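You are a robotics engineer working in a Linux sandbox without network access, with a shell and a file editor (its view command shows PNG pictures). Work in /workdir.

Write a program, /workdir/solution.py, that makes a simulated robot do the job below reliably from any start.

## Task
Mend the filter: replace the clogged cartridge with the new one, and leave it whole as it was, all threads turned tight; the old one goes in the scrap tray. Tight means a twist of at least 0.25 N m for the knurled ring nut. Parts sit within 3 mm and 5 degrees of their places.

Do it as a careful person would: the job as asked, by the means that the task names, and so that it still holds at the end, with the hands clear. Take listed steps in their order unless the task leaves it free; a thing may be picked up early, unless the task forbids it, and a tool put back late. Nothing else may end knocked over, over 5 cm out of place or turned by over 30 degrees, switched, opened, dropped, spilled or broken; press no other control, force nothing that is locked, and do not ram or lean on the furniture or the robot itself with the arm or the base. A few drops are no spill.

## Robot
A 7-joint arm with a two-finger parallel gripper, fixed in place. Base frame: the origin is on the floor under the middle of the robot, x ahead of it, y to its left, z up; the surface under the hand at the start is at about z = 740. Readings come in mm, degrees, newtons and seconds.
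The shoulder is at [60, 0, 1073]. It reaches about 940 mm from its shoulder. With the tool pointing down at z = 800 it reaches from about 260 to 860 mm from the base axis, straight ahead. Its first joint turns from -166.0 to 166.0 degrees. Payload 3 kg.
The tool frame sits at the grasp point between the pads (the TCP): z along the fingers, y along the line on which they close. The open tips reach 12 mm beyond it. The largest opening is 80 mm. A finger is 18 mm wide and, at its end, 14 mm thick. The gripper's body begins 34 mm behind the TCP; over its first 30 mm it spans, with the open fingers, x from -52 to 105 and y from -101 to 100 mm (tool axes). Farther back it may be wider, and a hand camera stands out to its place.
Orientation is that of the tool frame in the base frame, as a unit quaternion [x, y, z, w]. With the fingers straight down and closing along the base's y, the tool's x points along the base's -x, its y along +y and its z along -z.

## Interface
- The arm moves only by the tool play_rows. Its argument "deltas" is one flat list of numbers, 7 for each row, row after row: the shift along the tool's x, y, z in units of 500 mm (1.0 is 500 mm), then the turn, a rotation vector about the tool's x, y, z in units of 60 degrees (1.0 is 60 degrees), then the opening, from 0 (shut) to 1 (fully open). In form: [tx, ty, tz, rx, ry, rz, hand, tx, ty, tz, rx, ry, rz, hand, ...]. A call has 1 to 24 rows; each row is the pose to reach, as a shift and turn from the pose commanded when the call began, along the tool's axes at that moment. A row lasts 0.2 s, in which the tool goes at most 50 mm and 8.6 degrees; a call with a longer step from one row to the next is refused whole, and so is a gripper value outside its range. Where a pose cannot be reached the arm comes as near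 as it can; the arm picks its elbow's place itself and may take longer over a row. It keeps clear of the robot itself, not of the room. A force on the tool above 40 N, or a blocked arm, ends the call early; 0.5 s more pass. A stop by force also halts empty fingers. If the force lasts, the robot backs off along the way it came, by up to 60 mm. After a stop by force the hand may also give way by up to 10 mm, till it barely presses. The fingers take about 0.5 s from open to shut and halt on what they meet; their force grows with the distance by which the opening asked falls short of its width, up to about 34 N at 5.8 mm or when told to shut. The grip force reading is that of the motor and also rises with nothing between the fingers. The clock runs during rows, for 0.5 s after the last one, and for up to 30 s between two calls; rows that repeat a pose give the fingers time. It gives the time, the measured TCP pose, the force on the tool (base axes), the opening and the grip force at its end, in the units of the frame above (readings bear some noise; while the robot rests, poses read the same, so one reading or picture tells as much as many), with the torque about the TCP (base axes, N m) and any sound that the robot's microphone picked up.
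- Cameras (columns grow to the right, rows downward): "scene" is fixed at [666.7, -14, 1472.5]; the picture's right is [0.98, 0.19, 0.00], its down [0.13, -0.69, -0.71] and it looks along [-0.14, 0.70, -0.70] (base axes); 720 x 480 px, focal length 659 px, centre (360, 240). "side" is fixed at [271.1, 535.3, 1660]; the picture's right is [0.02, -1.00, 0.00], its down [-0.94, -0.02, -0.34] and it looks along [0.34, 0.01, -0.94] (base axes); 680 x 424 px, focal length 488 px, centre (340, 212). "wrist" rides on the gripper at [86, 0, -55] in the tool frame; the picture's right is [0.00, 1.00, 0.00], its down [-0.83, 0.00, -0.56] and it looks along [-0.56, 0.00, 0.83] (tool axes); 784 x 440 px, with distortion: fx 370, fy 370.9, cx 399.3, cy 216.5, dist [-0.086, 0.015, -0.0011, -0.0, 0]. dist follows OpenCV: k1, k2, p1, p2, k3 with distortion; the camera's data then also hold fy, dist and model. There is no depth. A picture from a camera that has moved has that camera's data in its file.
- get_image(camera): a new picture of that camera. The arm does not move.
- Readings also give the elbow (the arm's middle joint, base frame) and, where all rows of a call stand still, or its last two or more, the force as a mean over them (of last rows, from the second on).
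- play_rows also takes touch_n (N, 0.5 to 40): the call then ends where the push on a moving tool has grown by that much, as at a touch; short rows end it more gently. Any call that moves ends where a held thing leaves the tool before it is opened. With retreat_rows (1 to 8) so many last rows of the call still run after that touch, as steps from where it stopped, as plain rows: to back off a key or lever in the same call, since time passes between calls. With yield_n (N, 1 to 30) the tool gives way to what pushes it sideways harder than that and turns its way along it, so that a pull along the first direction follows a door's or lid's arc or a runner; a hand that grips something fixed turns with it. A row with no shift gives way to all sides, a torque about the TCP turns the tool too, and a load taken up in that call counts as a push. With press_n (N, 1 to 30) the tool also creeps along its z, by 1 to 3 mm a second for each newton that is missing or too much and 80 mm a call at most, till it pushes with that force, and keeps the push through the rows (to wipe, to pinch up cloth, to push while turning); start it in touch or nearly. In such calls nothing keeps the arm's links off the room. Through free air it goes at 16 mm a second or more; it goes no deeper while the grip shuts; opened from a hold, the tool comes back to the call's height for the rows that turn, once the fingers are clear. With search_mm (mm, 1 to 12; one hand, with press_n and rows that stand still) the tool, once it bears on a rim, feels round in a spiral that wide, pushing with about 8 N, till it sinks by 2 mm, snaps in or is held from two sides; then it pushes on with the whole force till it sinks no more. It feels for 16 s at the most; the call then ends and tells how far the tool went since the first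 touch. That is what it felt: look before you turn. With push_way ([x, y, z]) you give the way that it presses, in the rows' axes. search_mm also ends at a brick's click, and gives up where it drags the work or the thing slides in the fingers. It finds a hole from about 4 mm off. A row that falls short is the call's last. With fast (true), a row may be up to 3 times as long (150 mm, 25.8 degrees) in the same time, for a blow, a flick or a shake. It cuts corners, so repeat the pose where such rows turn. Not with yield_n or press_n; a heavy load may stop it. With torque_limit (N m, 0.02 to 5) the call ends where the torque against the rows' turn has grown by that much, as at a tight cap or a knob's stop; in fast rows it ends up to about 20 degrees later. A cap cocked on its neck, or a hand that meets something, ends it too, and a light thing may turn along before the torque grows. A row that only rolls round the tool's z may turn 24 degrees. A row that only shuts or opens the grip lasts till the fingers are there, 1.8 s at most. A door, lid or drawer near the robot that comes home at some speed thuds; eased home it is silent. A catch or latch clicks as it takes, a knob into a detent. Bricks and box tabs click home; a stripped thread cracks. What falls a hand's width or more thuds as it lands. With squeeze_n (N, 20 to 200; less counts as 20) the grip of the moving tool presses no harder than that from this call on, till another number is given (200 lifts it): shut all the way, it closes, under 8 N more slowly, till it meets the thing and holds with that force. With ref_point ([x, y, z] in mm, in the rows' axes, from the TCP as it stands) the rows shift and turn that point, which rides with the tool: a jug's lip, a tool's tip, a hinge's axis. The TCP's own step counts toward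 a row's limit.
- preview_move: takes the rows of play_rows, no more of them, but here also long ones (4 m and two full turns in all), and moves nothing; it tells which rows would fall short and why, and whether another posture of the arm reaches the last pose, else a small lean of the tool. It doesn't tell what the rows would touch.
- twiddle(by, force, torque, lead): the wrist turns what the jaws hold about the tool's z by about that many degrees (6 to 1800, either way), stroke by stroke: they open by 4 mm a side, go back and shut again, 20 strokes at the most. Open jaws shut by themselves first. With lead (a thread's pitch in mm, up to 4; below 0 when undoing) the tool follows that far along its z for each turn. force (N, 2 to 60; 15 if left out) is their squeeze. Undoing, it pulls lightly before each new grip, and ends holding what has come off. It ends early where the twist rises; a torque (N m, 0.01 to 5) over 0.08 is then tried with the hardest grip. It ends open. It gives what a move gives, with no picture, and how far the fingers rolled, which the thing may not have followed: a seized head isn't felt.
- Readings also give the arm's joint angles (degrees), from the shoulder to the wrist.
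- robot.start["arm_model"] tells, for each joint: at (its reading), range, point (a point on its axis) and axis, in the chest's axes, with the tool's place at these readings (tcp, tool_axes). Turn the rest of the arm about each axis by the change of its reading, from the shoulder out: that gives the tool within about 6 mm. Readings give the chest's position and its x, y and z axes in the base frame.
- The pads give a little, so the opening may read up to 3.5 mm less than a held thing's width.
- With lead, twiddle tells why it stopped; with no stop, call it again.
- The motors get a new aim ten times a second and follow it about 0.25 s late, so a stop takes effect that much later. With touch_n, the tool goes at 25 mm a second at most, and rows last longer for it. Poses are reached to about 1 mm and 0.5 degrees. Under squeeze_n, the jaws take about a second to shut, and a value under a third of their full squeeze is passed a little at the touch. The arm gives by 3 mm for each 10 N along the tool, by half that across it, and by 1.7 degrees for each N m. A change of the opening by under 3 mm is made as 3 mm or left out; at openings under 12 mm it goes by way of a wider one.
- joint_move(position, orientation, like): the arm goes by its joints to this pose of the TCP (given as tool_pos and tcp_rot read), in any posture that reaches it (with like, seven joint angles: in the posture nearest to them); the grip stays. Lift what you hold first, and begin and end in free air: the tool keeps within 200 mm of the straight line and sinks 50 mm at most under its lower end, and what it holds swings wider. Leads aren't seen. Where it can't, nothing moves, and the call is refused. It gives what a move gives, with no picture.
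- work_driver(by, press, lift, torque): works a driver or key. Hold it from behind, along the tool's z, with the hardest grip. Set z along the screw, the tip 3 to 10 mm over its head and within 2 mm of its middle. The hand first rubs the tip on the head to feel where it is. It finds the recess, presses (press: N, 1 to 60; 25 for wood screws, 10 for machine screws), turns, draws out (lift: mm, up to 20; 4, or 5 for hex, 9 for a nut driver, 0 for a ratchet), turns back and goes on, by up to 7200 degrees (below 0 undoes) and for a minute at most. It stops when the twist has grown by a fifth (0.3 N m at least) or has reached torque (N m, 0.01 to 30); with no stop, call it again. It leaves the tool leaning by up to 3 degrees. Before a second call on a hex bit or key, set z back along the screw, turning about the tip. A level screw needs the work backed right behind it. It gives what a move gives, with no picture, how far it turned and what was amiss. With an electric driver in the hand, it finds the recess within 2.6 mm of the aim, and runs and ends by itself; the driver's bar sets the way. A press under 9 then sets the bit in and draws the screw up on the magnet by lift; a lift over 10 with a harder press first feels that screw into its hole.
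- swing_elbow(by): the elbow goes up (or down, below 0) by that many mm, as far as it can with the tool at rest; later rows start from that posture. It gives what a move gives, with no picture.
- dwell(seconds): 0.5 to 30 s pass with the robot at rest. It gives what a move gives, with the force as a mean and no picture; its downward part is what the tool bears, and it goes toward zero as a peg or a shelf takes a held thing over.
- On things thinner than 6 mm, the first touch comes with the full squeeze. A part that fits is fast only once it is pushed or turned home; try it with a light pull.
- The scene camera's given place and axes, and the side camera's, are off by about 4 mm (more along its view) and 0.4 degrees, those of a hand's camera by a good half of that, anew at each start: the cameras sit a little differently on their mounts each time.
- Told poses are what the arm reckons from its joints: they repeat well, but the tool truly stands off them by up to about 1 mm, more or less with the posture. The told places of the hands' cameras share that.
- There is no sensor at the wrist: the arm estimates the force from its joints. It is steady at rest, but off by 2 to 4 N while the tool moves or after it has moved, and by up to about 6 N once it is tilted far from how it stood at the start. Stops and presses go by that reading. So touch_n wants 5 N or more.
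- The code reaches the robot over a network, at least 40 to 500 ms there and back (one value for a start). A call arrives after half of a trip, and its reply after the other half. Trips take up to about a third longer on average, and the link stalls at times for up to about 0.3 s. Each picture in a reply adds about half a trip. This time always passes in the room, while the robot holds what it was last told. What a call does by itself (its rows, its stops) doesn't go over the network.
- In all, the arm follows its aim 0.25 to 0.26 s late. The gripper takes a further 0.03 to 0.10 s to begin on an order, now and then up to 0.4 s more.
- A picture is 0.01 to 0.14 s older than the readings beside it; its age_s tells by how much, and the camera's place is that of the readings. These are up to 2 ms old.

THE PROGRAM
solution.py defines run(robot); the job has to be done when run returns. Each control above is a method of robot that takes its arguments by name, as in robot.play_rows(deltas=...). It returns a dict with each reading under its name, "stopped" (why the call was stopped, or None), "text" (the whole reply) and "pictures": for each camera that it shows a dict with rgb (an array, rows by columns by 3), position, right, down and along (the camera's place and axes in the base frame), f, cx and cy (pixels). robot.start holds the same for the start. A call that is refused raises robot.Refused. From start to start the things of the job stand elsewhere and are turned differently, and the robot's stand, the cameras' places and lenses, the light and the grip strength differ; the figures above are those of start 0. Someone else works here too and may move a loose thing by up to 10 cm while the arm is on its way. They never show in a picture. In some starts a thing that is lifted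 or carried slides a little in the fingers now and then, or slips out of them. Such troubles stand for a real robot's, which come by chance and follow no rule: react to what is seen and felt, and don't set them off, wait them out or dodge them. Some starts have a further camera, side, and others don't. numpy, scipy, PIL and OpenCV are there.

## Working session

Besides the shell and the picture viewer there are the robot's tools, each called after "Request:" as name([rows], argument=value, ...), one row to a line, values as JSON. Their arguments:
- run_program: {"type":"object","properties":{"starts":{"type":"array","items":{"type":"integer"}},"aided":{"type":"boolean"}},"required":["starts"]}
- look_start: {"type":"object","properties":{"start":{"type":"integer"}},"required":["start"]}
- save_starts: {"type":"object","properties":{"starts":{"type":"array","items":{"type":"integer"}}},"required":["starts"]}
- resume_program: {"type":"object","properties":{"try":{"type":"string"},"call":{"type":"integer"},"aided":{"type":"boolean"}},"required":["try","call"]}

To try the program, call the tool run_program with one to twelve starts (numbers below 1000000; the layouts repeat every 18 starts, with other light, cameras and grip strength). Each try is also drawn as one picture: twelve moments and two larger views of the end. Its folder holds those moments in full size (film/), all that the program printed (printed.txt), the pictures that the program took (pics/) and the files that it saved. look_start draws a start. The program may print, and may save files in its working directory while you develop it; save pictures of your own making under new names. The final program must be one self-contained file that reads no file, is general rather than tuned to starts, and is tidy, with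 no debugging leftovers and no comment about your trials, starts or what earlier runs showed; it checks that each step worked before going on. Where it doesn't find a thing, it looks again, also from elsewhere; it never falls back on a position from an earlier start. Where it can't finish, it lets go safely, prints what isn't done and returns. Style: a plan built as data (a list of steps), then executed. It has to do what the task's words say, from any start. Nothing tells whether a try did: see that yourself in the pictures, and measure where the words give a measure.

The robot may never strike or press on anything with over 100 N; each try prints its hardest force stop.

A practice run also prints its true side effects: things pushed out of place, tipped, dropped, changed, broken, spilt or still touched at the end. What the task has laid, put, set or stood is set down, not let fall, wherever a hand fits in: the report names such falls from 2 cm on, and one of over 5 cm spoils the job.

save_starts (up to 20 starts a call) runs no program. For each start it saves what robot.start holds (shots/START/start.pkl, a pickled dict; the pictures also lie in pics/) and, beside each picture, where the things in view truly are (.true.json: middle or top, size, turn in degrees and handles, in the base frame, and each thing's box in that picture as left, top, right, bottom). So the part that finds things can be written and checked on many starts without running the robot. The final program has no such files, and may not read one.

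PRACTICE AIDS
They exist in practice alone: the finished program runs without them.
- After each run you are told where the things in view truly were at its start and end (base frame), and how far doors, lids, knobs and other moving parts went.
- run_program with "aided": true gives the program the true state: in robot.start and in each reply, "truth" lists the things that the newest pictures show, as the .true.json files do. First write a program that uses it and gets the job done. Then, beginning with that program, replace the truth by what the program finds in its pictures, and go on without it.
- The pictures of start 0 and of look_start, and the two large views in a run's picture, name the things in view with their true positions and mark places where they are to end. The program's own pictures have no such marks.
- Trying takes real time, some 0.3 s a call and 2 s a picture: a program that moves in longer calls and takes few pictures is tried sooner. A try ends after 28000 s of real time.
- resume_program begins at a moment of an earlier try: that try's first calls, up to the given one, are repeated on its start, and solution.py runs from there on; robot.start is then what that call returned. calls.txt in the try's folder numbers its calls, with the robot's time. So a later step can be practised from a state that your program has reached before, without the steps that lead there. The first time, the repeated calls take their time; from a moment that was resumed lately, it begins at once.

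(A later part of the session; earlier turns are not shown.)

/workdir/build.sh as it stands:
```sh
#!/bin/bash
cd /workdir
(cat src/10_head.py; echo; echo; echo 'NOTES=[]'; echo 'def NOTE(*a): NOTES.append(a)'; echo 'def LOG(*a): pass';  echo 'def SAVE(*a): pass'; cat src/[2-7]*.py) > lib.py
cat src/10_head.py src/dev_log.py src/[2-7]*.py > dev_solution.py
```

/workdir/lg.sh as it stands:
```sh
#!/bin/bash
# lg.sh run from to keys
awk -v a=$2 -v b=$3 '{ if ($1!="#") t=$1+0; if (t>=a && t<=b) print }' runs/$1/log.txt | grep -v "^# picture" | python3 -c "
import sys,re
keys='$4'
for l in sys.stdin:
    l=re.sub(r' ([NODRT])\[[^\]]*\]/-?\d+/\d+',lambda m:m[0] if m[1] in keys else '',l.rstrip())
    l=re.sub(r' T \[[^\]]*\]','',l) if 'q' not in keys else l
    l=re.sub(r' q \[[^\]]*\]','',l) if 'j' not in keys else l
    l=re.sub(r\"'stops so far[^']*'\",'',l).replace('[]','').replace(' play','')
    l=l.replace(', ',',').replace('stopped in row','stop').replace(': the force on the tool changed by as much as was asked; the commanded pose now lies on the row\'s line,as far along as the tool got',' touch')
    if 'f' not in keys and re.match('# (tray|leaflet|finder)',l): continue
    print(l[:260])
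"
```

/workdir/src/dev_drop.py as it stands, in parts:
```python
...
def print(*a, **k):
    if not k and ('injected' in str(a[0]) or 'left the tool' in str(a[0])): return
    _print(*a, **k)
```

Request:
run_program(starts=[300,301,302,303,304,305,306,307,308,309,310,311], aided=true)

```text
start 300: the program ran to its end; ended at 1082 s after 521 calls; force stops 0; side effects: none; picture: runs/027_start300/film.png
truly, at the start (base frame, mm): new cartridge middle [683.0, 608.0, 767.0], turned -142.0 degrees; filter dome middle [559.0, 488.0, 827.0], turned -45.0 degrees; knurled ring nut middle [559.0, 488.0, 793.0], turned -45.0 degrees; clogged cartridge middle [559.0, 488.0, 817.0], turned -45.0 degrees; oilf scrap top [454.0, 628.0, 744.0], turned -40.0 degrees; scrap tray middle [454.0, 628.0, 754.0], turned -40.0 degrees
truly, at the end (base frame, mm): new cartridge middle [559.0, 488.0, 817.0], turned -142.0 degrees; filter dome middle [559.0, 489.0, 827.0], turned -45.0 degrees; knurled ring nut middle [559.0, 488.0, 793.0], turned -14.0 degrees; clogged cartridge middle [456.0, 628.0, 771.0], turned -47.0 degrees; oilf scrap top [454.0, 628.0, 744.0], turned -40.0 degrees; scrap tray middle [454.0, 628.0, 754.0], turned -40.0 degrees

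start 301: the program ran to its end; ended at 928 s after 488 calls; force stops 0; side effects: none; picture: runs/027_start301/film.png
truly, at the start (base frame, mm): new cartridge middle [603.0, 164.0, 767.0], turned -18.0 degrees; filter dome middle [594.0, 382.0, 827.0], turned -45.0 degrees; knurled ring nut middle [594.0, 382.0, 793.0], turned -45.0 degrees; clogged cartridge middle [594.0, 382.0, 817.0], turned -45.0 degrees; oilf scrap top [476.0, 562.0, 744.0], turned -9.0 degrees; scrap tray middle [476.0, 562.0, 754.0], turned -9.0 degrees
truly, at the end (base frame, mm): new cartridge middle [594.0, 382.0, 817.0], turned -17.0 degrees; filter dome middle [594.0, 382.0, 827.0], turned -44.0 degrees; knurled ring nut middle [594.0, 382.0, 793.0], turned -8.0 degrees; clogged cartridge middle [478.0, 569.0, 771.0], turned -26.0 degrees; oilf scrap top [476.0, 562.0, 744.0], turned -9.0 degrees; scrap tray middle [476.0, 562.0, 754.0], turned -9.0 degrees

start 302: the program ran to its end; ended at 986 s after 515 calls; force stops 0; side effects: none; picture: runs/027_start302/film.png
truly, at the start (base frame, mm): new cartridge middle [818.0, 270.0, 767.0], turned 118.0 degrees; filter dome middle [665.0, 382.0, 827.0], turned -45.0 degrees; knurled ring nut middle [665.0, 382.0, 793.0], turned -45.0 degrees; clogged cartridge middle [665.0, 382.0, 817.0], turned -45.0 degrees; oilf scrap top [412.0, 497.0, 744.0], turned -10.0 degrees
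truly, at the end (base frame, mm): new cartridge middle [665.0, 382.0, 817.0], turned 127.0 degrees; filter dome middle [664.0, 382.0, 827.0], turned -41.0 degrees; knurled ring nut middle [665.0, 382.0, 793.0], turned -11.0 degrees; clogged cartridge middle [411.0, 499.0, 771.0], turned -23.0 degrees; oilf scrap top [412.0, 497.0, 744.0], turned -10.0 degrees; scrap tray middle [412.0, 497.0, 754.0], turned -10.0 degrees; leaflet middle [856.0, 520.0, 873.0], turned -29.0 degrees

start 303: the program ran to its end; ended at 972 s after 517 calls; force stops 0; side effects: none; picture: runs/027_start303/film.png
truly, at the start (base frame, mm): new cartridge middle [688.0, 402.0, 767.0], turned -92.0 degrees; filter dome middle [594.0, 523.0, 827.0], turned -45.0 degrees; knurled ring nut middle [594.0, 523.0, 793.0], turned -45.0 degrees; clogged cartridge middle [594.0, 523.0, 817.0], turned -45.0 degrees; oilf scrap top [491.0, 680.0, 744.0], turned -54.0 degrees; scrap tray middle [491.0, 680.0, 754.0], turned -54.0 degrees
truly, at the end (base frame, mm): new cartridge middle [595.0, 523.0, 817.0], turned -91.0 degrees; filter dome middle [593.0, 523.0, 827.0], turned -45.0 degrees; knurled ring nut middle [594.0, 523.0, 793.0], turned -17.0 degrees; clogged cartridge middle [492.0, 682.0, 771.0], turned -46.0 degrees; oilf scrap top [491.0, 680.0, 744.0], turned -54.0 degrees; scrap tray middle [491.0, 680.0, 754.0], turned -54.0 degrees

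start 304: the program ran to its end; ended at 1315 s after 575 calls; force stops 0; side effects: none; picture: runs/027_start304/film.png
truly, at the start (base frame, mm): new cartridge middle [678.0, 539.0, 767.0], turned -80.0 degrees; filter dome middle [665.0, 382.0, 827.0], turned -45.0 degrees; knurled ring nut middle [665.0, 382.0, 793.0], turned -45.0 degrees; clogged cartridge middle [665.0, 382.0, 817.0], turned -45.0 degrees; oilf scrap top [448.0, 552.0, 744.0], turned -66.0 degrees; scrap tray middle [448.0, 552.0, 754.0], turned -66.0 degrees
truly, at the end (base frame, mm): new cartridge middle [665.0, 381.0, 817.0], turned -79.0 degrees; filter dome middle [664.0, 382.0, 827.0], turned -47.0 degrees; knurled ring nut middle [665.0, 382.0, 793.0], turned -19.0 degrees; clogged cartridge middle [449.0, 557.0, 771.0], turned -53.0 degrees; oilf scrap top [448.0, 552.0, 744.0], turned -66.0 degrees; scrap tray middle [448.0, 552.0, 754.0], turned -66.0 degrees

start 305: the program ran to its end; ended at 1083 s after 492 calls; force stops 0; side effects: none; picture: runs/027_start305/film.png
truly, at the start (base frame, mm): new cartridge middle [742.0, 271.0, 767.0], turned -105.0 degrees; filter dome middle [629.0, 346.0, 827.0], turned -45.0 degrees; knurled ring nut middle [629.0, 346.0, 793.0], turned -45.0 degrees; clogged cartridge middle [629.0, 346.0, 817.0], turned -45.0 degrees; oilf scrap top [410.0, 462.0, 744.0], turned -55.0 degrees; scrap tray middle [410.0, 462.0, 754.0], turned -55.0 degrees
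truly, at the end (base frame, mm): new cartridge middle [630.0, 346.0, 817.0], turned -104.0 degrees; filter dome middle [630.0, 346.0, 827.0], turned -47.0 degrees; knurled ring nut middle [629.0, 346.0, 793.0], turned -16.0 degrees; clogged cartridge middle [416.0, 465.0, 771.0], turned -40.0 degrees; oilf scrap top [410.0, 462.0, 744.0], turned -55.0 degrees; scrap tray middle [410.0, 462.0, 754.0], turned -55.0 degrees

start 306: the program ran to its end; ended at 954 s after 519 calls; force stops 0; side effects: none; picture: runs/027_start306/film.png
truly, at the start (base frame, mm): new cartridge middle [760.0, 477.0, 767.0], turned 65.0 degrees; filter dome middle [594.0, 523.0, 827.0], turned -45.0 degrees; knurled ring nut middle [594.0, 523.0, 793.0], turned -45.0 degrees; clogged cartridge middle [594.0, 523.0, 817.0], turned -45.0 degrees; oilf scrap top [424.0, 633.0, 744.0], turned -73.0 degrees
truly, at the end (base frame, mm): new cartridge middle [594.0, 524.0, 817.0], turned 64.0 degrees; filter dome middle [594.0, 523.0, 827.0], turned -45.0 degrees; knurled ring nut middle [594.0, 523.0, 793.0], turned -8.0 degrees; clogged cartridge middle [425.0, 634.0, 771.0], turned -45.0 degrees; oilf scrap top [424.0, 633.0, 744.0], turned -73.0 degrees; scrap tray middle [424.0, 633.0, 754.0], turned -73.0 degrees

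start 307: the program ran to its end; ended at 964 s after 534 calls; force stops 0; side effects: none; picture: runs/027_start307/film.png
truly, at the start (base frame, mm): new cartridge middle [539.0, -56.0, 767.0], turned 127.0 degrees; filter dome middle [640.0, -50.0, 827.0], turned -90.0 degrees; knurled ring nut middle [640.0, -50.0, 793.0], turned -90.0 degrees; clogged cartridge middle [640.0, -50.0, 817.0], turned -90.0 degrees; oilf scrap top [671.0, 145.0, 744.0], turned -66.0 degrees; scrap tray middle [671.0, 145.0, 754.0], turned -66.0 degrees
truly, at the end (base frame, mm): new cartridge middle [641.0, -50.0, 817.0], turned 127.0 degrees; filter dome middle [640.0, -50.0, 827.0], turned -98.0 degrees; knurled ring nut middle [640.0, -50.0, 793.0], turned -57.0 degrees; clogged cartridge middle [677.0, 147.0, 771.0], turned -86.0 degrees; oilf scrap top [671.0, 145.0, 744.0], turned -66.0 degrees; scrap tray middle [671.0, 145.0, 754.0], turned -66.0 degrees

start 308: the program ran to its end; ended at 1213 s after 572 calls; force stops 0; side effects: none; picture: runs/027_start308/film.png
truly, at the start (base frame, mm): new cartridge middle [775.0, -322.0, 767.0], turned 144.0 degrees; filter dome middle [640.0, -150.0, 827.0], turned -90.0 degrees; knurled ring nut middle [640.0, -150.0, 793.0], turned -90.0 degrees; clogged cartridge middle [640.0, -150.0, 817.0], turned -90.0 degrees; oilf scrap top [579.0, 111.0, 744.0], turned -63.0 degrees; scrap tray middle [579.0, 111.0, 754.0], turned -63.0 degrees
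truly, at the end (base frame, mm): new cartridge middle [640.0, -150.0, 817.0], turned 137.0 degrees; filter dome middle [640.0, -150.0, 827.0], turned -93.0 degrees; knurled ring nut middle [640.0, -150.0, 793.0], turned -65.0 degrees; clogged cartridge middle [582.0, 112.0, 771.0], turned -79.0 degrees; oilf scrap top [579.0, 111.0, 744.0], turned -63.0 degrees; scrap tray middle [579.0, 111.0, 754.0], turned -63.0 degrees
Trouble while trying to fit the new cartridge: stopped in row 14: the held thing left the tool; the commanded pose is now the measured one

start 309: the program ran to its end; ended at 1120 s after 496 calls; force stops 0; side effects: none; picture: runs/027_start309/film.png
truly, at the start (base frame, mm): new cartridge middle [682.0, 276.0, 767.0], turned 169.0 degrees; filter dome middle [594.0, 382.0, 827.0], turned -45.0 degrees; knurled ring nut middle [594.0, 382.0, 793.0], turned -45.0 degrees; clogged cartridge middle [594.0, 382.0, 817.0], turned -45.0 degrees; oilf scrap top [426.0, 487.0, 744.0], turned -40.0 degrees; scrap tray middle [426.0, 487.0, 754.0], turned -40.0 degrees
truly, at the end (base frame, mm): new cartridge middle [595.0, 382.0, 817.0], turned 170.0 degrees; filter dome middle [594.0, 382.0, 827.0], turned -43.0 degrees; knurled ring nut middle [594.0, 382.0, 793.0], turned -11.0 degrees; clogged cartridge middle [428.0, 492.0, 771.0], turned -42.0 degrees; oilf scrap top [426.0, 487.0, 744.0], turned -40.0 degrees; scrap tray middle [426.0, 487.0, 754.0], turned -40.0 degrees

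start 310: the program ran to its end; ended at 1220 s after 534 calls; force stops 0; side effects: none; picture: runs/027_start310/film.png
truly, at the start (base frame, mm): new cartridge middle [654.0, -174.0, 767.0], turned -79.0 degrees; filter dome middle [640.0, -50.0, 827.0], turned -90.0 degrees; knurled ring nut middle [640.0, -50.0, 793.0], turned -90.0 degrees; clogged cartridge middle [640.0, -50.0, 817.0], turned -90.0 degrees; oilf scrap top [655.0, 142.0, 744.0], turned -74.0 degrees; scrap tray middle [655.0, 142.0, 754.0], turned -74.0 degrees
truly, at the end (base frame, mm): new cartridge middle [640.0, -50.0, 817.0], turned -79.0 degrees; filter dome middle [640.0, -49.0, 827.0], turned -87.0 degrees; knurled ring nut middle [640.0, -50.0, 793.0], turned -57.0 degrees; clogged cartridge middle [660.0, 144.0, 771.0], turned -86.0 degrees; oilf scrap top [655.0, 142.0, 744.0], turned -74.0 degrees; scrap tray middle [655.0, 142.0, 754.0], turned -74.0 degrees; leaflet middle [876.0, -147.0, 873.0], turned -98.0 degrees
Trouble while trying to put the dome and its nut back: the dome does not go onto the filter

start 311: the program ran to its end; ended at 1014 s after 512 calls; force stops 0; side effects: none; picture: runs/027_start311/film.png
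truly, at the start (base frame, mm): new cartridge middle [522.0, 338.0, 767.0], turned -121.0 degrees; filter dome middle [594.0, 453.0, 827.0], turned -45.0 degrees; knurled ring nut middle [594.0, 453.0, 793.0], turned -45.0 degrees; clogged cartridge middle [594.0, 453.0, 817.0], turned -45.0 degrees; oilf scrap top [442.0, 611.0, 744.0], turned -11.0 degrees; scrap tray middle [442.0, 611.0, 754.0], turned -11.0 degrees
truly, at the end (base frame, mm): new cartridge middle [594.0, 453.0, 817.0], turned -122.0 degrees; filter dome middle [594.0, 453.0, 827.0], turned -53.0 degrees; knurled ring nut middle [594.0, 453.0, 793.0], turned -16.0 degrees; clogged cartridge middle [414.0, 608.0, 771.0], turned -29.0 degrees; oilf scrap top [442.0, 611.0, 744.0], turned -11.0 degrees; scrap tray middle [442.0, 611.0, 754.0], turned -11.0 degrees
```

```bash
cd /workdir && grep -n "trouble" runs/027_start310/log.txt; n=$(grep -n "trouble" runs/027_start310/log.txt | head -1 | cut -d: -f1); t=$(head -$n runs/027_start310/log.txt | grep -v "^#" | tail -1 | cut -d' ' -f1); echo $t; ./lg.sh 027_start310 $(python3 -c "print($t-55)") $(python3 -c "print($t+12)") NDR
```

```text
394:# trouble the dome does not go onto the filter
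722.8
669.4 [511.4,-49.7,865.7,218.7,0.0] d [0.2,0.2,-0.6] F [-0.3,1.0,0.4] w 79.7 g 0.1  N[640,-50,817]/-79/0 D[511,-49,777]/-91/0 R[511,-50,749]/126/0
675.2 [511.4,-49.7,863.7,263.7,0.0] d [0.4,0.4,-0.1] F [-0.4,0.4,-1.6] w 79.7 g 0.1  N[640,-50,817]/-79/0 D[511,-49,777]/-91/0 R[511,-50,749]/126/0
# still 0.48
677.5 [511.6,-49.5,863.6,263.7,0.0] d [0.1,0.2,-0.1] F [-0.5,0.3,-1.6] w 65.8 g 0.0  N[640,-50,817]/-79/0 D[511,-49,777]/-91/0 R[511,-50,749]/126/0
678.7 [511.4,-49.7,838.7,263.7,0.0] d [-0.2,-0.2,0.3] F [0.3,1.1,0.1] w 65.8 g 0.1  N[640,-50,817]/-79/0 D[511,-49,777]/-91/0 R[511,-50,749]/126/0
681.2 [511.4,-49.7,793.7,263.7,0.0] d [-0.4,0.0,0.7] F [0.0,1.2,-1.5] w 65.8 g 0.0 {'touch_n': 8.0} N[640,-50,817]/-79/0 D[511,-49,777]/-91/0 R[511,-50,749]/126/0
683.2 [511.4,-49.7,793.7,263.7,0.0] d [-0.5,0.0,0.7] F [-0.2,1.0,-1.5] w 41.8 g 22.3  N[640,-50,817]/-79/0 D[511,-49,777]/-91/0 R[511,-50,749]/126/0
684.6 [511.4,-49.7,793.7,263.7,0.0] d [-0.5,0.0,0.7] F [-0.1,1.0,-1.5] w 65.8 g 0.1  N[640,-50,817]/-79/0 D[511,-49,777]/-91/0 R[511,-50,749]/126/0
688.0 [511.4,-49.7,793.7,173.7,0.0] d [0.2,-0.2,-0.2] F [-1.5,1.4,-1.2] w 65.8 g 0.0  N[640,-50,817]/-79/0 D[511,-49,777]/-91/0 R[511,-50,749]/126/0
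689.9 [511.4,-49.7,793.7,173.7,0.0] d [-0.1,-0.5,-0.3] F [-0.4,1.0,-1.6] w 41.8 g 22.0  N[640,-50,817]/-79/0 D[511,-50,777]/-91/0 R[511,-50,749]/126/0
691.3 [511.4,-49.7,808.7,173.7,0.0] d [-0.5,-0.1,0.5] F [0.2,0.2,-1.1] w 41.4 g 21.0 {'touch_n': 15.0} N[640,-50,817]/-79/0 D[510,-50,777]/-90/0 R[509,-50,749]/126/0
692.7 [511.4,-49.7,835.7,173.7,0.0] d [-0.9,0.1,0.5] F [-0.9,0.7,-3.2] w 41.0 g 20.5  N[640,-50,817]/-79/0 D[510,-50,804]/-90/0 R[509,-50,770]/126/0
697.0 [640.6,-49.5,925.7,173.7,-0.5] d [-0.9,-0.6,0.9] F [0.4,0.4,-1.3] w 41.0 g 20.5  N[640,-50,817]/-79/0 D[639,-50,894]/-90/0 R[638,-50,861]/126/0
700.4 [640.6,-49.5,876.4,173.7,-0.5] d [0.2,0.0,-0.7] F [-0.6,0.3,-3.4] w 41.0 g 20.4 {'touch_n': 6.0} N[640,-50,817]/-79/0 D[640,-50,844]/-90/0 R[640,-50,810]/126/0
# off [ 0.31 -0.26 32.3 ]
701.6 [640.4,-49.4,870.4,173.7,-0.5] d [0.6,0.3,0.1] F [-0.3,0.0,0.1] w 41.0 g 20.0 {'touch_n': 6.0} N[640,-50,817]/-79/0 D[641,-49,838]/-90/0 R[640,-50,804]/126/0
# off [ 0.62  0.24 27.1 ]
702.8 [639.9,-49.5,864.4,173.7,-0.5] d [0.2,1.0,0.2] F [0.6,0.4,1.4] w 41.0 g 20.4 {'touch_n': 6.0} N[640,-50,817]/-79/0 D[640,-49,832]/-90/0 R[640,-50,804]/126/0
# off [-0.38  0.85 21.2 ]
704.0 [640.2,-50.1,859.4,173.7,-0.5] d [0.4,-0.2,0.4] F [-0.5,1.1,-1.1] w 41.0 g 20.4 {'touch_n': 6.0} N[640,-50,817]/-79/0 D[640,-50,827]/-90/0 R[640,-50,804]/126/0
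# off [ 0.12 -0.95 16.4 ]
705.4 [640.1,-49.5,838.4,173.7,-0.5] d [0.5,-0.7,21.4] F [-0.9,1.5,-0.5] w 41.0 g 20.7 {'touch_n': 6.0} N[640,-50,817]/-79/0 D[640,-50,827]/-90/0 R[640,-50,804]/126/0 ["stop 3 touch"]
# lowered dome dz 16.4
722.8 [640.6,-50.2,859.8,173.6,-0.6] d [2.2,0.4,-0.9] F [-8.5,2.3,8.4] w 40.6 g 19.4 {'press_n': 8.0,'search_mm': 4.0} N[640,-50,817]/-79/0 D[642,-50,828]/-85/1 R[640,-50,804]/122/0 ['the tool went since the first touch: [1.8,0.5,-0.6]']
# SEARCHED dome dz 15.5
# trouble the dome does not go onto the filter
727.0 [642.8,-49.8,935.7,172.8,-0.2] d [1.0,-0.7,-27.2] F [-0.1,0.2,-1.0] w 0.0 g 17.7  N[640,-50,817]/-79/0 D[640,-50,827]/-87/0 R[640,-50,804]/123/0 ['stop 6: the held thing left the tool; the commanded pose is now the measured one']
728.1 elbow [643.8,-50.5,908.5,172.7,-0.7] d [0.0,0.1,-0.1] F [0.3,-0.2,-0.7] w 0.0 g 17.0  N[640,-50,817]/-79/0 D[640,-50,827]/-87/0 R[640,-50,804]/123/0 ['out of reach,approached as far as the arm can: row 1']
731.4 [510.1,-50.1,1050.7,173.6,0.0] d [0.2,-0.2,0.2] F [0.0,0.6,-1.4] w 0.0 g 17.1  N[640,-50,817]/-79/0 D[640,-50,827]/-87/0 R[640,-50,804]/123/0
732.5 elbow [510.2,-50.2,1050.8,173.6,0.0] d [0.1,-0.0,-0.2] F [-0.2,0.5,-1.4] w 0.0 g 16.7  N[640,-50,817]/-79/0 D[640,-50,827]/-87/0 R[640,-50,804]/123/0 ['out of reach,approached as far as the arm can: row 1']
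# step put the dome and its nut back
734.1 [510.2,-50.2,1050.8,173.6,0.0] d [0.1,-0.0,-0.2] F [-0.1,0.6,-1.3] w 80.0 g 0.0  N[640,-50,817]/-79/0 D[640,-50,827]/-87/0 R[640,-50,804]/123/0
```

```bash
cd /workdir && n=$(grep -n "trouble" runs/027_start308/log.txt | head -1 | cut -d: -f1); t=$(head -$n runs/027_start308/log.txt | grep -v "^#" | tail -1 | cut -d' ' -f1); echo $t; ./lg.sh 027_start308 $(python3 -c "print($t-12)") $(python3 -c "print($t+8)") N;  grep -E "^# (step|trouble|DROP|take|aside|put|hole|still|lowered|SEARCHED|top|no way)" runs/027_start308/log.txt | cut -c1-120; python3 slides.py 'runs/027*'; grep -h TWIST runs/027*/log.txt | cut -c1-150
```

```text
616.0
606.6 [776.2,-322.1,780.9,155.8,-31.0] d [0.1,-0.1,0.1] F [0.2,-1.3,0.7] w 53.5 g 0.0 {'touch_n': 8.0} N[775,-322,767]/144/0
608.9 [776.2,-322.1,780.9,155.8,-31.0] d [0.1,0.1,0.3] F [0.2,-1.4,0.6] w 29.4 g 26.7  N[775,-321,768]/144/0
610.4 [776.2,-322.1,795.9,155.8,-31.0] d [0.2,0.4,-0.2] F [1.7,0.5,0.6] w 29.4 g 26.8 {'touch_n': 15.0} N[775,-321,782]/144/0
611.7 [776.2,-322.1,815.9,155.8,-31.0] d [0.0,0.2,0.1] F [1.6,-1.0,-0.8] w 29.4 g 26.9  N[775,-321,802]/144/0
# aside [ 536.1 -325.6  781.2  160.6  -31.3]
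616.0 [536.1,-325.6,813.2,160.6,-31.3] d [8.1,0.9,2.8] F [1.1,0.2,0.8] w 0.0 g 18.9  N[645,-376,755]/-104/90 ['stop 14: the held thing left the tool; the commanded pose is now the measured one']
# trouble stop 14: the held thing left the tool; the commanded pose is now the measured one
619.8 [544.2,-324.7,865.9,160.5,-31.4] d [-0.3,0.1,-0.7] F [0.1,-0.3,-0.3] w 0.0 g 19.0  N[637,-409,755]/76/90
621.0 elbow [544.2,-324.7,865.9,160.5,-31.4] d [-0.1,-0.1,-0.5] F [-0.2,-0.2,-0.2] w 0.0 g 19.0  N[637,-409,755]/76/90 ['out of reach,approached as far as the arm can: row 1']
# step find the filter
# step measure the filter
# step find the new cartridge and the scrap tray
# step make room for the hand beside the filter
# step undo the ring nut
# step set the dome and its nut aside
# take dome [ 640.2 -150.1  843.9  165.5    0. ] 4.0 42.0
# aside [ 510.5 -150.8  793.2  161.5    0. ]
# put dome dz -0.1
# step put the clogged cartridge in the scrap tray
# take old [ 640.2 -150.1  830.9  165.5    0. ] 4.0 30.0
# put old dz -0.1
# step fit the new cartridge
# take new [ 776.2 -322.1  780.9  155.8  -31. ] 4.0 30.0
# still 0.76
# aside [ 536.1 -325.6  781.2  160.6  -31.3]
# trouble stopped in row 14: the held thing left the tool; the commanded pose is now the measured one
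# step fit the new cartridge
# hole [0.19676328 1.35475225]
# take new [ 651.3 -414.   762.9  165.     0. ] 1.5 30.0
# still 0.77
# aside [ 5.436e+02 -3.403e+02  7.627e+02  2.336e+02  1.000e-01]
# put new dz 0.0
# hole [0.07966822 0.92018228]
# take new [ 543.3 -342.4  758.9   54.   -31. ] 1.5 30.0
# still 0.66
# aside [ 534.7 -352.5  780.7   53.6   59.2]
# put new dz 0.2
# still 0.75
# lowered new dz -0.1
# top new -0.2
# step put the dome and its nut back
# still 0.55
# lowered dome dz 6.1
# top dome -0.1
# step keep room for the hand beside the filter
# step turn the ring nut tight
# step make sure that the clogged cartridge is in the scrap tray
# step take the hand clear
027_start300 
027_start301 
027_start302 t639.3 SLIDE D xy1 z-16->-17 tilt4
027_start303 
027_start304 t788.7 SLIDE D xy1 z-16->-16 tilt2
027_start305 
027_start306 
027_start307 t610.1 SLIDE D xy1 z-17->-18 tilt4
027_start308 t718.6 SLIDE N xy3 z-3->-13 tilt1; t836.4 SLIDE D xy2 z-17->-18 tilt3
027_start309 t736.2 SLIDE D xy1 z-17->-20 tilt1
027_start310 t691.3 SLIDE D xy1 z-16->-32 tilt0; t722.8 SLIDE D xy1 z-33->-31 tilt1
027_start311 t1003.6 MOVED O [443 617 771]->[414 608 771]
# TWIST [0.33, 0.37, 0.37] [0.37 0.5  0.68] 22
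# TWIST [0.3, 0.33, 0.33] [0.36 0.82 0.76] 19
# TWIST [0.05, 0.3, 0.24] [0.21 0.48 0.59] 32
# TWIST [0.3, 0.43, 0.29] [0.62 0.66] 30
# TWIST [0.25, 0.21, 0.1] [0.2  0.72 0.78] 25
# TWIST [0.03, 0.07, 0.23] [0.63 0.25 0.5  0.35 0.45 0.46] 18
# TWIST [0.2, 0.16, 0.16] [ 0.05 -0.08  0.09  0.13 -0.1   0.34  0.27  0.19  0.33  0.09  0.03  0.19] 65
# TWIST [0.22, 0.26, 0.24] [0.4  0.45 0.34 0.24 0.65 0.66] 13
# TWIST [0.35, 0.19, 0.22] [0.53 0.52] 10
# TWIST [0.05, 0.07, -0.11] [-0.11 -0.2   0.01 -0.15 -0.08  0.11 -0.02 -0.17 -0.24 -0.07 -0.22 -0.21] 177
# TWIST [0.01, 0.04, -0.22] [-0.    0.02 -0.01 -0.   -0.   -0.16  0.04  0.1   0.02  0.07  0.06 -0.24] 142
# TWIST [-0.15, -0.21, -0.03] [0.6  0.44 0.49 0.17 0.64 0.63] 19
# TWIST [-0.17, -0.23, -0.05] [0.46 0.32 0.45 0.24 0.55 0.43 0.22 0.34 0.28 0.31 0.26 0.19] 2
# TWIST [-0.09, -0.2, -0.08] [0.68 0.61] -1
# TWIST [-0.31, -0.21, -0.24] [0.38 0.64 0.41 0.42 0.55 0.47] -8
# TWIST [0.21, 0.17, 0.02] [0.49 0.37 0.55 0.54] 21
# TWIST [0.19, 0.28, 0.17] [0.68 0.58] 18
# TWIST [0.04, 0.11, -0.01] [0.45 0.78] 28
# TWIST [-0.02, 0.1, 0.0] [0.63 0.43 0.78 0.87] 24
# TWIST [-0.04, 0.14, -0.12] [0.63 0.63] 28
# TWIST [0.0, 0.13, -0.1] [0.55 0.15 0.45 0.51] 24
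# TWIST [0.16, 0.09, 0.13] [0.51 0.45] 31
# TWIST [0.31, 0.24, 0.19] [0.61 0.71] 29
# TWIST [0.11, 0.12, 0.16] [0.65 0.58] 23
# TWIST [0.13, -0.1, 0.12] [0.18 0.43 0.47 0.58] 18
# TWIST [-0.15, -0.17, -0.1] [-0.07 -0.1  -0.15 -0.14  0.04  0.03  0.1  -0.03  0.02 -0.05 -0.11  0.05] 187
# TWIST [-0.31, -0.13, -0.07] [ 0.05  0.02  0.2   0.07  0.    0.14 -0.05  0.07  0.1   0.08  0.26  0.11] 144
# TWIST [-0.1, -0.14, -0.15] [0.08 0.71 0.82] 26
# TWIST [-0.07, -0.12, -0.12] [0.7  0.74] 24
# TWIST [-0.22, -0.23, -0.12] [-0.06 -0.13 -0.22 -0.1  -0.08 -0.09 -0.1   0.1  -0.03 -0.06 -0.08  0.06] 66
# TWIST [-0.42, -0.2, -0.07] [0.59 0.61] 27
# TWIST [-0.23, -0.26, 0.03] [0.56 0.75] 24
```

```bash
cd /workdir && ./lg.sh 027_start311 985 1020 Of; python3 slides.py 'runs/01[5-9]*' 'runs/025*' | grep -o "t[0-9.]* MOVED [^;]*" | awk '{print $3}' | sort | uniq -c; python3 slides.py 'runs/01[1569]*' 'runs/025*' | grep MOVED | cut -c1-220
```

```text
985.3 [588.5,455.3,796.0,333.0,55.0] d [-0.4,-0.1,-0.0] F [-1.2,-1.5,2.0] w 58.6 g 36.7  O[443,617,771]/-27/0
# TWIST [-0.42,-0.2,-0.07] [0.59 0.61] 27
986.8 [588.3,454.9,796.0,337.3,55.0] d [-0.3,0.6,0.3] F [0.0,1.0,1.5] w 71.7 g 0.0  O[443,617,771]/-27/0
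988.0 [588.5,455.2,796.0,334.3,55.0] d [-0.1,-1.1,-0.1] F [-0.9,0.3,1.9] w 71.7 g 0.2  O[443,617,771]/-27/0
989.1 [588.6,455.4,796.0,331.3,55.0] d [0.5,0.3,0.4] F [0.1,0.8,3.0] w 71.7 g 0.1  O[443,617,771]/-27/0
990.2 [588.8,455.7,796.0,328.3,55.0] d [0.1,0.1,0.1] F [-1.5,-0.7,2.0] w 71.7 g 0.0  O[443,617,771]/-27/0
992.7 [588.8,455.8,796.0,326.8,55.0] d [0.1,-0.3,-0.3] F [-2.2,-1.7,3.1] w 59.2 g 37.2  O[443,617,771]/-27/0
993.8 [588.9,455.9,796.0,326.0,55.0] d [0.0,-0.4,-0.3] F [-2.5,-1.4,2.3] w 59.2 g 37.6  O[443,617,771]/-27/0
# TWIST [-0.23,-0.26,0.03] [0.56 0.75] 24
995.8 [590.4,457.4,796.0,305.3,55.0] d [0.4,-0.5,0.2] F [-1.8,0.3,2.9] w 72.0 g 0.1  O[443,617,771]/-27/0
996.9 [590.5,457.3,796.1,305.3,55.0] d [0.4,-0.3,0.1] F [-1.9,0.4,3.1] w 72.0 g 0.0  O[443,617,771]/-27/0
999.0 [565.0,493.4,896.0,305.3,55.0] d [-0.2,-0.6,-0.1] F [-1.1,0.8,1.4] w 72.0 g 0.0  O[443,617,771]/-27/0
# step make sure that the clogged cartridge is in the scrap tray
1000.4 [565.0,493.4,896.0,305.3,55.0] d [-0.2,-0.4,-0.1] F [-0.8,0.8,1.2] w 80.0 g 0.0  O[443,617,771]/-27/0
1003.6 [444.9,616.2,864.9,283.0,0.0] d [-1.3,-2.2,0.4] F [-1.2,0.5,1.0] w 80.0 g 0.1  O[414,608,771]/-29/0
1007.8 [444.9,616.2,864.9,203.0,0.0] d [-1.3,-0.7,-0.9] F [-0.5,1.9,1.7] w 80.0 g 0.1  O[414,608,771]/-29/0
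# finder old 2 | -0.04 [588.7 446.4 817.4] 0 | 1.11 [414.1 607.7 771.4] 0 | 0.59 [425.9 614.7 758.9] 51
# finder leaning 1.19 [417.1 608.1 773.3] [-0.23 -0.08  0.97]
# trayfit 1.74 1.67
# tray 1.74 [443.  616.  739.9]
# leaflet 0.75 [761.3 599.1 739.9]
# step take the hand clear
1013.8 [502.3,360.2,1049.9,219.2,0.0] d [2.4,0.9,-0.2] F [-0.2,0.1,1.3] w 80.0 g 0.0  O[414,608,771]/-29/0
     11 D
     17 N
      8 O
      6 R
011_start12 put new dz 17.5996; t353.8 MOVED N [547 339 785]->[503 350 755]; t355.6 MOVED N [503 350 755]->[495 340 755]; put new dz 8.30000; put dome dz 50.299
016_start14 t926.2 MOVED O [411 505 771]->[438 492 771]
019_start100 t442.0 MOVED N [679 233 767]->[684 292 768]; t444.5 MOVED N [684 292 768]->[685 304 767]
019_start103 t869.6 MOVED O [481 560 771]->[452 570 771]
019_start107 t407.4 MOVED N [742 271 767]->[745 349 767]
019_start110 t462.7 MOVED N [ 775 -322  767]->[ 711 -373  767]
025_start1007 t575.5 MOVED N [742 271 767]->[772 216 768]; t578.1 MOVED N [772 216 768]->[786 190 767]
025_start1009 t73.1 MOVED N [539 -56 802]->[505 -49 769]; t568.1 MOVED N [510 -50 767]->[ 516 -105  767]; t676.2 SLIDE D xy1 z-17->-18 tilt2
```

```bash
cd /workdir && n=$(grep -n "TWIST" runs/027_start301/log.txt | head -1 | cut -d: -f1); t=$(head -$n runs/027_start301/log.txt | grep -v "^#" | tail -1 | cut -d' ' -f1); ./lg.sh 027_start301 $(python3 -c "print($t-40)") $(python3 -c "print($t+16)") Rq | cut -c1-230; for r in runs/027_start*; do grep -oE "R\[[^]]*\]/-?[0-9]+/[0-9]+" $r/log.txt | sed -n '1p;$p' | tr '\n' ' '; grep -h "^# free" $r/log.txt | tr '\n' ' '; echo; done
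```

```text
861.7 [587.6,383.4,796.6,342.6,55.0] d [0.4,0.1,-0.2] F [-0.7,-1.2,-1.4] T [-0.14,0.29,0.42] w 72.2 g 0.0  R[594,382,794]/128/0
867.4 [590.1,386.7,796.4,302.6,55.0] d [0.2,-0.2,-0.2] F [-1.6,-0.7,0.1] T [-0.02,0.23,0.13] w 59.3 g 29.9 {'torque_limit': 0.35} R[594,382,794]/88/0
868.2 [590.3,386.8,796.4,300.6,55.0] d [0.2,-0.2,-0.2] F [-1.1,-0.7,0.2] T [0.11,0.18,0.31] w 59.3 g 30.2 {'torque_limit': 0.35} R[594,382,794]/86/0
870.8 [587.6,383.4,796.4,342.6,55.0] d [0.6,-0.4,-0.3] F [-1.0,-0.8,-3.2] T [-0.21,0.22,0.42] w 72.2 g 0.1  R[594,382,794]/86/0
876.6 [590.1,386.7,796.2,302.6,55.0] d [0.4,-0.3,-0.4] F [2.3,0.7,-1.5] T [-0.14,-0.01,0.36] w 58.9 g 29.6 {'torque_limit': 0.35} R[594,382,794]/46/0
877.4 [590.3,386.8,796.2,300.6,55.0] d [0.4,-0.3,-0.4] F [-0.7,-1.1,-1.5] T [-0.22,0.06,0.41] w 58.9 g 29.9 {'torque_limit': 0.35} R[594,382,794]/43/0
879.9 [587.6,383.4,796.2,342.6,55.0] d [-0.6,-0.4,0.3] F [-0.3,-0.2,-0.7] T [-0.22,0.42,0.29] w 71.8 g 0.0  R[594,382,794]/43/0
886.1 [590.1,386.7,795.9,302.6,55.0] d [0.7,-0.6,0.4] F [-1.1,-3.9,-0.4] T [0.08,-0.03,0.29] w 59.7 g 30.3 {'torque_limit': 0.35} R[594,382,794]/3/0
886.9 [590.3,386.8,795.9,300.6,55.0] d [0.7,-0.6,0.4] F [-0.7,-4.4,0.7] T [-0.02,0.03,0.14] w 59.7 g 28.5 {'torque_limit': 0.35} R[594,382,794]/1/0
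889.4 [587.6,383.4,795.9,342.6,55.0] d [0.5,-0.2,-0.1] F [-0.6,0.0,-0.9] T [-0.04,0.09,-0.02] w 72.5 g 0.0  R[594,382,794]/1/0
891.8 [590.1,386.7,795.7,302.6,55.0] d [-1.8,-2.7,-0.1] F [-0.8,0.1,0.2] T [-0.01,0.34,0.34] w 59.3 g 29.9 {'torque_limit': 0.35} R[594,382,794]/-5/0 ['stop 8: the torque grew by the amount asked; the commanded pose is now the mea
893.3 [587.7,383.7,795.9,339.6,55.0] d [-0.0,-0.1,0.5] F [-1.2,-0.3,-0.7] T [-0.04,0.19,0.16] w 72.5 g 0.1  R[594,382,794]/-5/0
894.3 [587.8,384.0,795.9,336.6,55.0] d [0.3,0.2,-0.2] F [-1.1,0.4,-1.2] T [-0.13,0.09,0.05] w 72.5 g 0.2  R[594,382,794]/-5/0
895.3 [588.0,384.3,795.9,333.6,55.0] d [-0.4,-0.4,0.1] F [-1.1,-0.3,-1.9] T [-0.11,0.04,0.3] w 72.5 g 0.0  R[594,382,794]/-5/0
896.4 [588.1,384.6,795.9,330.6,55.0] d [-0.0,-0.7,0.2] F [-1.4,-0.8,-1.8] T [-0.14,-0.04,0.24] w 72.5 g 0.1  R[594,382,794]/-5/0
898.6 [588.2,384.7,795.9,329.1,55.0] d [-0.4,0.3,-0.1] F [-2.0,-1.2,-1.6] T [0.19,0.01,0.41] w 59.7 g 29.5  R[594,382,793]/-6/0
899.6 [588.3,384.9,795.9,327.6,55.0] d [-0.4,0.2,-0.1] F [-1.7,-1.3,-1.3] T [0.1,-0.07,0.68] w 59.7 g 29.7  R[594,382,793]/-7/0
900.7 [588.3,384.9,795.9,326.8,55.0] d [-0.4,0.3,-0.1] F [-2.3,0.3,-1.4] T [0.03,0.14,0.79] w 59.7 g 29.3  R[594,382,793]/-7/0
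# TWIST [0.05,0.3,0.24] [0.21 0.48 0.59] 32
902.1 [588.0,384.4,795.9,332.6,55.0] d [-0.4,0.2,-0.1] F [-1.0,-0.6,-2.4] T [0.13,0.05,0.38] w 71.4 g 0.0  R[594,382,793]/-8/0
903.1 [588.2,384.7,795.9,329.6,55.0] d [0.0,0.1,0.1] F [-0.6,-1.6,-1.7] T [-0.01,0.07,0.3] w 71.4 g 0.1  R[594,382,793]/-8/0
904.2 [588.3,384.9,795.9,326.6,55.0] d [0.1,-0.4,0.1] F [-0.5,-1.7,-0.9] T [-0.04,0.16,0.43] w 71.4 g 0.0  R[594,382,793]/-8/0
905.2 [588.5,385.2,795.9,323.6,55.0] d [0.3,0.1,-0.1] F [-1.0,-0.9,-0.3] T [0.02,0.17,0.29] w 71.4 g 0.0  R[594,382,793]/-8/0
907.3 [588.6,385.3,795.9,322.1,55.0] d [0.3,-0.0,-0.2] F [-2.1,-2.5,-0.2] T [-0.02,0.13,0.96] w 59.3 g 29.8  R[594,382,793]/-8/0
908.4 [588.7,385.4,795.9,321.3,55.0] d [0.2,0.0,-0.2] F [-2.5,-2.2,-0.6] T [0.01,0.17,1.0] w 59.3 g 30.0  R[594,382,793]/-8/0
# TWIST [0.3,0.43,0.29] [0.62 0.66] 30
910.0 [590.3,386.8,795.9,300.6,55.0] d [0.2,-0.4,-0.6] F [-1.2,-1.5,0.0] T [-0.03,0.08,0.25] w 72.5 g 0.0  R[594,382,793]/-8/0
911.0 [590.3,386.7,795.7,300.6,55.0] d [0.4,-0.0,0.1] F [-1.3,-1.6,0.0] T [-0.03,0.1,0.24] w 72.5 g 0.1  R[594,382,793]/-8/0
913.2 [567.9,424.7,895.9,300.6,55.0] d [0.1,0.0,0.7] F [-0.8,-0.1,-0.9] T [0.06,0.31,0.08] w 72.5 g 0.1  R[594,382,793]/-8/0
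914.4 elbow [567.9,424.7,895.9,300.6,55.0] d [0.2,-0.2,0.0] F [-1.1,-0.5,-0.9] T [0.14,0.24,0.17] w 72.5 g 0.2  R[594,382,793]/-8/0 ['out of reach,approached as far as the arm can: row 1']
# step make sure that the clogged cartridge is in the scrap tray
915.6 [567.9,424.7,895.9,300.6,55.0] d [0.3,-0.2,0.3] F [-1.2,-0.4,-0.9] T [0.14,0.23,0.17] w 80.0 g 0.1  R[594,382,793]/-8/0
R[559, 488, 793]/-45/0 R[559, 488, 793]/-14/0 # free 2016.0 
R[594, 382, 793]/-45/0 R[594, 382, 793]/-8/0 # free 2016.0 
R[665, 382, 793]/-45/0 R[665, 382, 793]/-11/0 # free 2016.0 
R[594, 523, 793]/-45/0 R[594, 523, 793]/-17/0 # free 2016.0 
R[665, 382, 793]/-45/0 R[665, 382, 793]/-19/0 # free 2016.0 
R[629, 346, 793]/-45/0 R[629, 346, 793]/-16/0 # free 2016.0 
R[594, 523, 793]/-45/0 R[594, 523, 793]/-8/0 # free 2016.0 
R[640, -50, 793]/-90/0 R[640, -50, 793]/-57/0 # free 2016.0 
R[640, -150, 793]/-90/0 R[640, -150, 793]/-65/0 # free 2016.0 
R[594, 382, 793]/-45/0 R[594, 382, 793]/-11/0 # free 2016.0 
R[640, -50, 793]/-90/0 R[640, -50, 793]/-57/0 # free 2016.0 
R[594, 453, 793]/-45/0 R[594, 453, 793]/-16/0 # free 2016.0 
```

```bash
cd /workdir && cat mkres.py; ./lg.sh 027_start301 60 100 Rq | cut -c1-200 | head -40; head -5 runs/027_start301/calls.txt; grep -E "^# (refined|felt|offsets)" runs/027_start301/log.txt
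```

```text
#!/usr/bin/env python3
"""mkres.py run first_step last_step 'python for extra set-up' : writes solution.py that resumes"""
import sys,re,subprocess
import numpy as np
run,first,last=sys.argv[1],int(sys.argv[2]),int(sys.argv[3]); extra=sys.argv[4] if len(sys.argv)>4 else ''
subprocess.run('./build.sh')
log=open(f'runs/{run}/log.txt').read().split('\n')
num=lambda s:[float(v) for v in re.findall(r'-?\d+\.?\d*(?:e[-+]?\d+)?',s)]
foot=num([l for l in log if l.startswith('# felt')][-1]); yaw=num([l for l in log if l.startswith('# refined')][-1])[-1]
off=[l for l in log if l.startswith('# offsets')][-1][10:]
tray=[l for l in log if l.startswith('# tray')]
src=open('dev_solution.py').read()+f'''

def run(robot):
    from numpy import array
    job = Job(robot)
    room = job.room
    room.filter = Fixture(np.array({foot}), {yaw})
    job.offsets = {off}
    job.undone = 2030.0
    job.arm.opening = 0.0 if robot.start["grip_force"] > 5 else job.arm.opening
    seat = room.on_axis(SEAT)
    {extra}
    for step in PLAN[{first}:{last}+1]:
        fault = attempt(job, step)
        if fault:
            print('Not done', step.task, fault)
            if step.vital:
                return
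'''
open('solution.py','w').write(src)
61.1 [587.6,383.4,795.9,342.6,55.0] d [-0.7,0.2,-0.6] F [-4.2,-2.1,-0.7] T [0.06,0.28,0.3] w 58.9 g 28.7  R[594,382,794]/-4/0
62.4 [587.6,383.4,799.9,342.6,55.0] d [-0.7,0.2,-4.5] F [-4.6,-1.8,-11.7] T [0.14,0.29,0.32] w 58.9 g 28.3  R[594,382,794]/-4/0
63.4 [587.6,383.4,795.9,342.6,55.0] d [-0.7,0.2,-0.5] F [-6.3,-4.0,-0.7] T [0.11,0.4,0.29] w 58.9 g 29.3  R[594,382,794]/-4/0
65.6 [590.3,386.8,795.9,300.6,55.0] d [-0.5,-0.0,-0.7] F [-2.6,-0.4,-0.7] T [0.08,0.04,0.45] w 71.8 g 0.1  R[594,382,794]/-4/0
68.5 [587.6,383.4,796.2,342.6,55.0] d [-0.2,0.1,-0.6] F [0.6,-1.3,-0.8] T [0.16,0.23,0.21] w 58.9 g 29.7  R[594,382,794]/38/0
69.8 [587.6,383.4,800.2,342.6,55.0] d [-0.2,0.1,-4.6] F [-0.8,0.3,-14.7] T [0.01,0.39,0.18] w 59.3 g 29.9  R[594,382,794]/38/0
70.8 [587.6,383.4,796.2,342.6,55.0] d [-0.1,0.1,-0.5] F [-3.5,-1.7,-1.2] T [-0.01,0.4,0.21] w 59.3 g 29.5  R[594,382,794]/38/0
73.2 [590.3,386.8,796.2,300.6,55.0] d [-0.3,-0.2,-0.4] F [-1.3,-2.1,-0.3] T [0.06,0.1,0.35] w 72.2 g 0.1  R[594,382,794]/38/0
76.0 [587.6,383.4,796.4,342.6,55.0] d [0.3,-0.1,-0.3] F [0.1,-0.4,-1.3] T [-0.07,0.25,0.3] w 59.3 g 29.5  R[594,382,794]/80/0
77.3 [587.6,383.4,800.4,342.6,55.0] d [0.3,-0.1,-4.2] F [-1.1,0.1,-15.6] T [-0.07,0.31,0.24] w 59.3 g 29.8  R[594,382,794]/80/0
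78.3 [587.6,383.4,796.4,342.6,55.0] d [0.3,-0.1,-0.2] F [-4.2,-2.1,-2.1] T [-0.25,0.44,0.23] w 59.3 g 29.5  R[594,382,794]/80/0
81.0 [590.3,386.8,796.4,300.6,55.0] d [0.4,-0.1,0.2] F [-1.0,-1.3,-1.0] T [0.01,0.12,0.2] w 72.2 g 0.1  R[594,382,794]/81/0
83.8 [587.6,383.4,796.6,342.6,55.0] d [0.4,-0.2,-0.2] F [-0.4,-0.4,-1.4] T [-0.1,0.17,0.21] w 59.3 g 29.3  R[594,382,794]/123/0
85.0 [587.6,383.4,800.6,342.6,55.0] d [0.4,-0.2,-4.1] F [-2.3,1.0,-15.9] T [-0.09,0.27,0.13] w 59.3 g 29.5  R[594,382,794]/123/0
86.0 [587.6,383.4,796.6,342.6,55.0] d [0.4,-0.1,-0.1] F [-5.4,-1.4,-1.9] T [-0.26,0.4,0.12] w 59.3 g 29.6  R[594,382,794]/123/0
88.5 [590.3,386.8,796.6,300.6,55.0] d [0.2,-0.4,-0.1] F [-1.8,-0.6,-1.4] T [0.1,0.12,0.32] w 72.2 g 0.0  R[594,382,794]/123/0
91.5 [587.6,383.4,796.9,342.6,55.0] d [0.3,-0.0,-0.4] F [-1.5,-1.3,-2.1] T [0.04,0.03,0.3] w 59.7 g 30.3  R[594,382,795]/165/0
92.8 [587.6,383.4,800.9,342.6,55.0] d [0.3,-0.0,-4.4] F [-4.0,-0.3,-17.0] T [0.07,0.04,0.27] w 59.7 g 29.6  R[594,382,795]/165/0
93.8 [587.6,383.4,796.9,342.6,55.0] d [0.3,-0.0,-0.4] F [-6.6,-2.1,-2.9] T [-0.15,0.16,0.24] w 59.7 g 29.6  R[594,382,795]/165/0
96.2 [590.3,386.8,796.9,300.6,55.0] d [-0.2,0.3,-0.2] F [-2.6,-1.5,-0.5] T [0.08,0.01,0.57] w 71.8 g 0.1  R[594,382,795]/165/0
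99.3 [587.6,383.4,797.1,342.6,55.0] d [-0.4,0.2,-0.4] F [-2.0,0.0,0.7] T [-0.02,0.39,0.26] w 59.7 g 30.4  R[594,382,795]/-153/0
1 0.1 s get_image
2 0.4 s get_image
3 3.4 s play_rows
4 3.5 s get_image
5 3.7 s get_image
# refined [592.8 381.  735.5] 314.5
# felt [593.35 381.64 739.7 ]
# offsets {'wrist': array([ 0.25,  3.  , -3.5 ]), 'scene': array([ 0. , -4.5,  0.5])}
```

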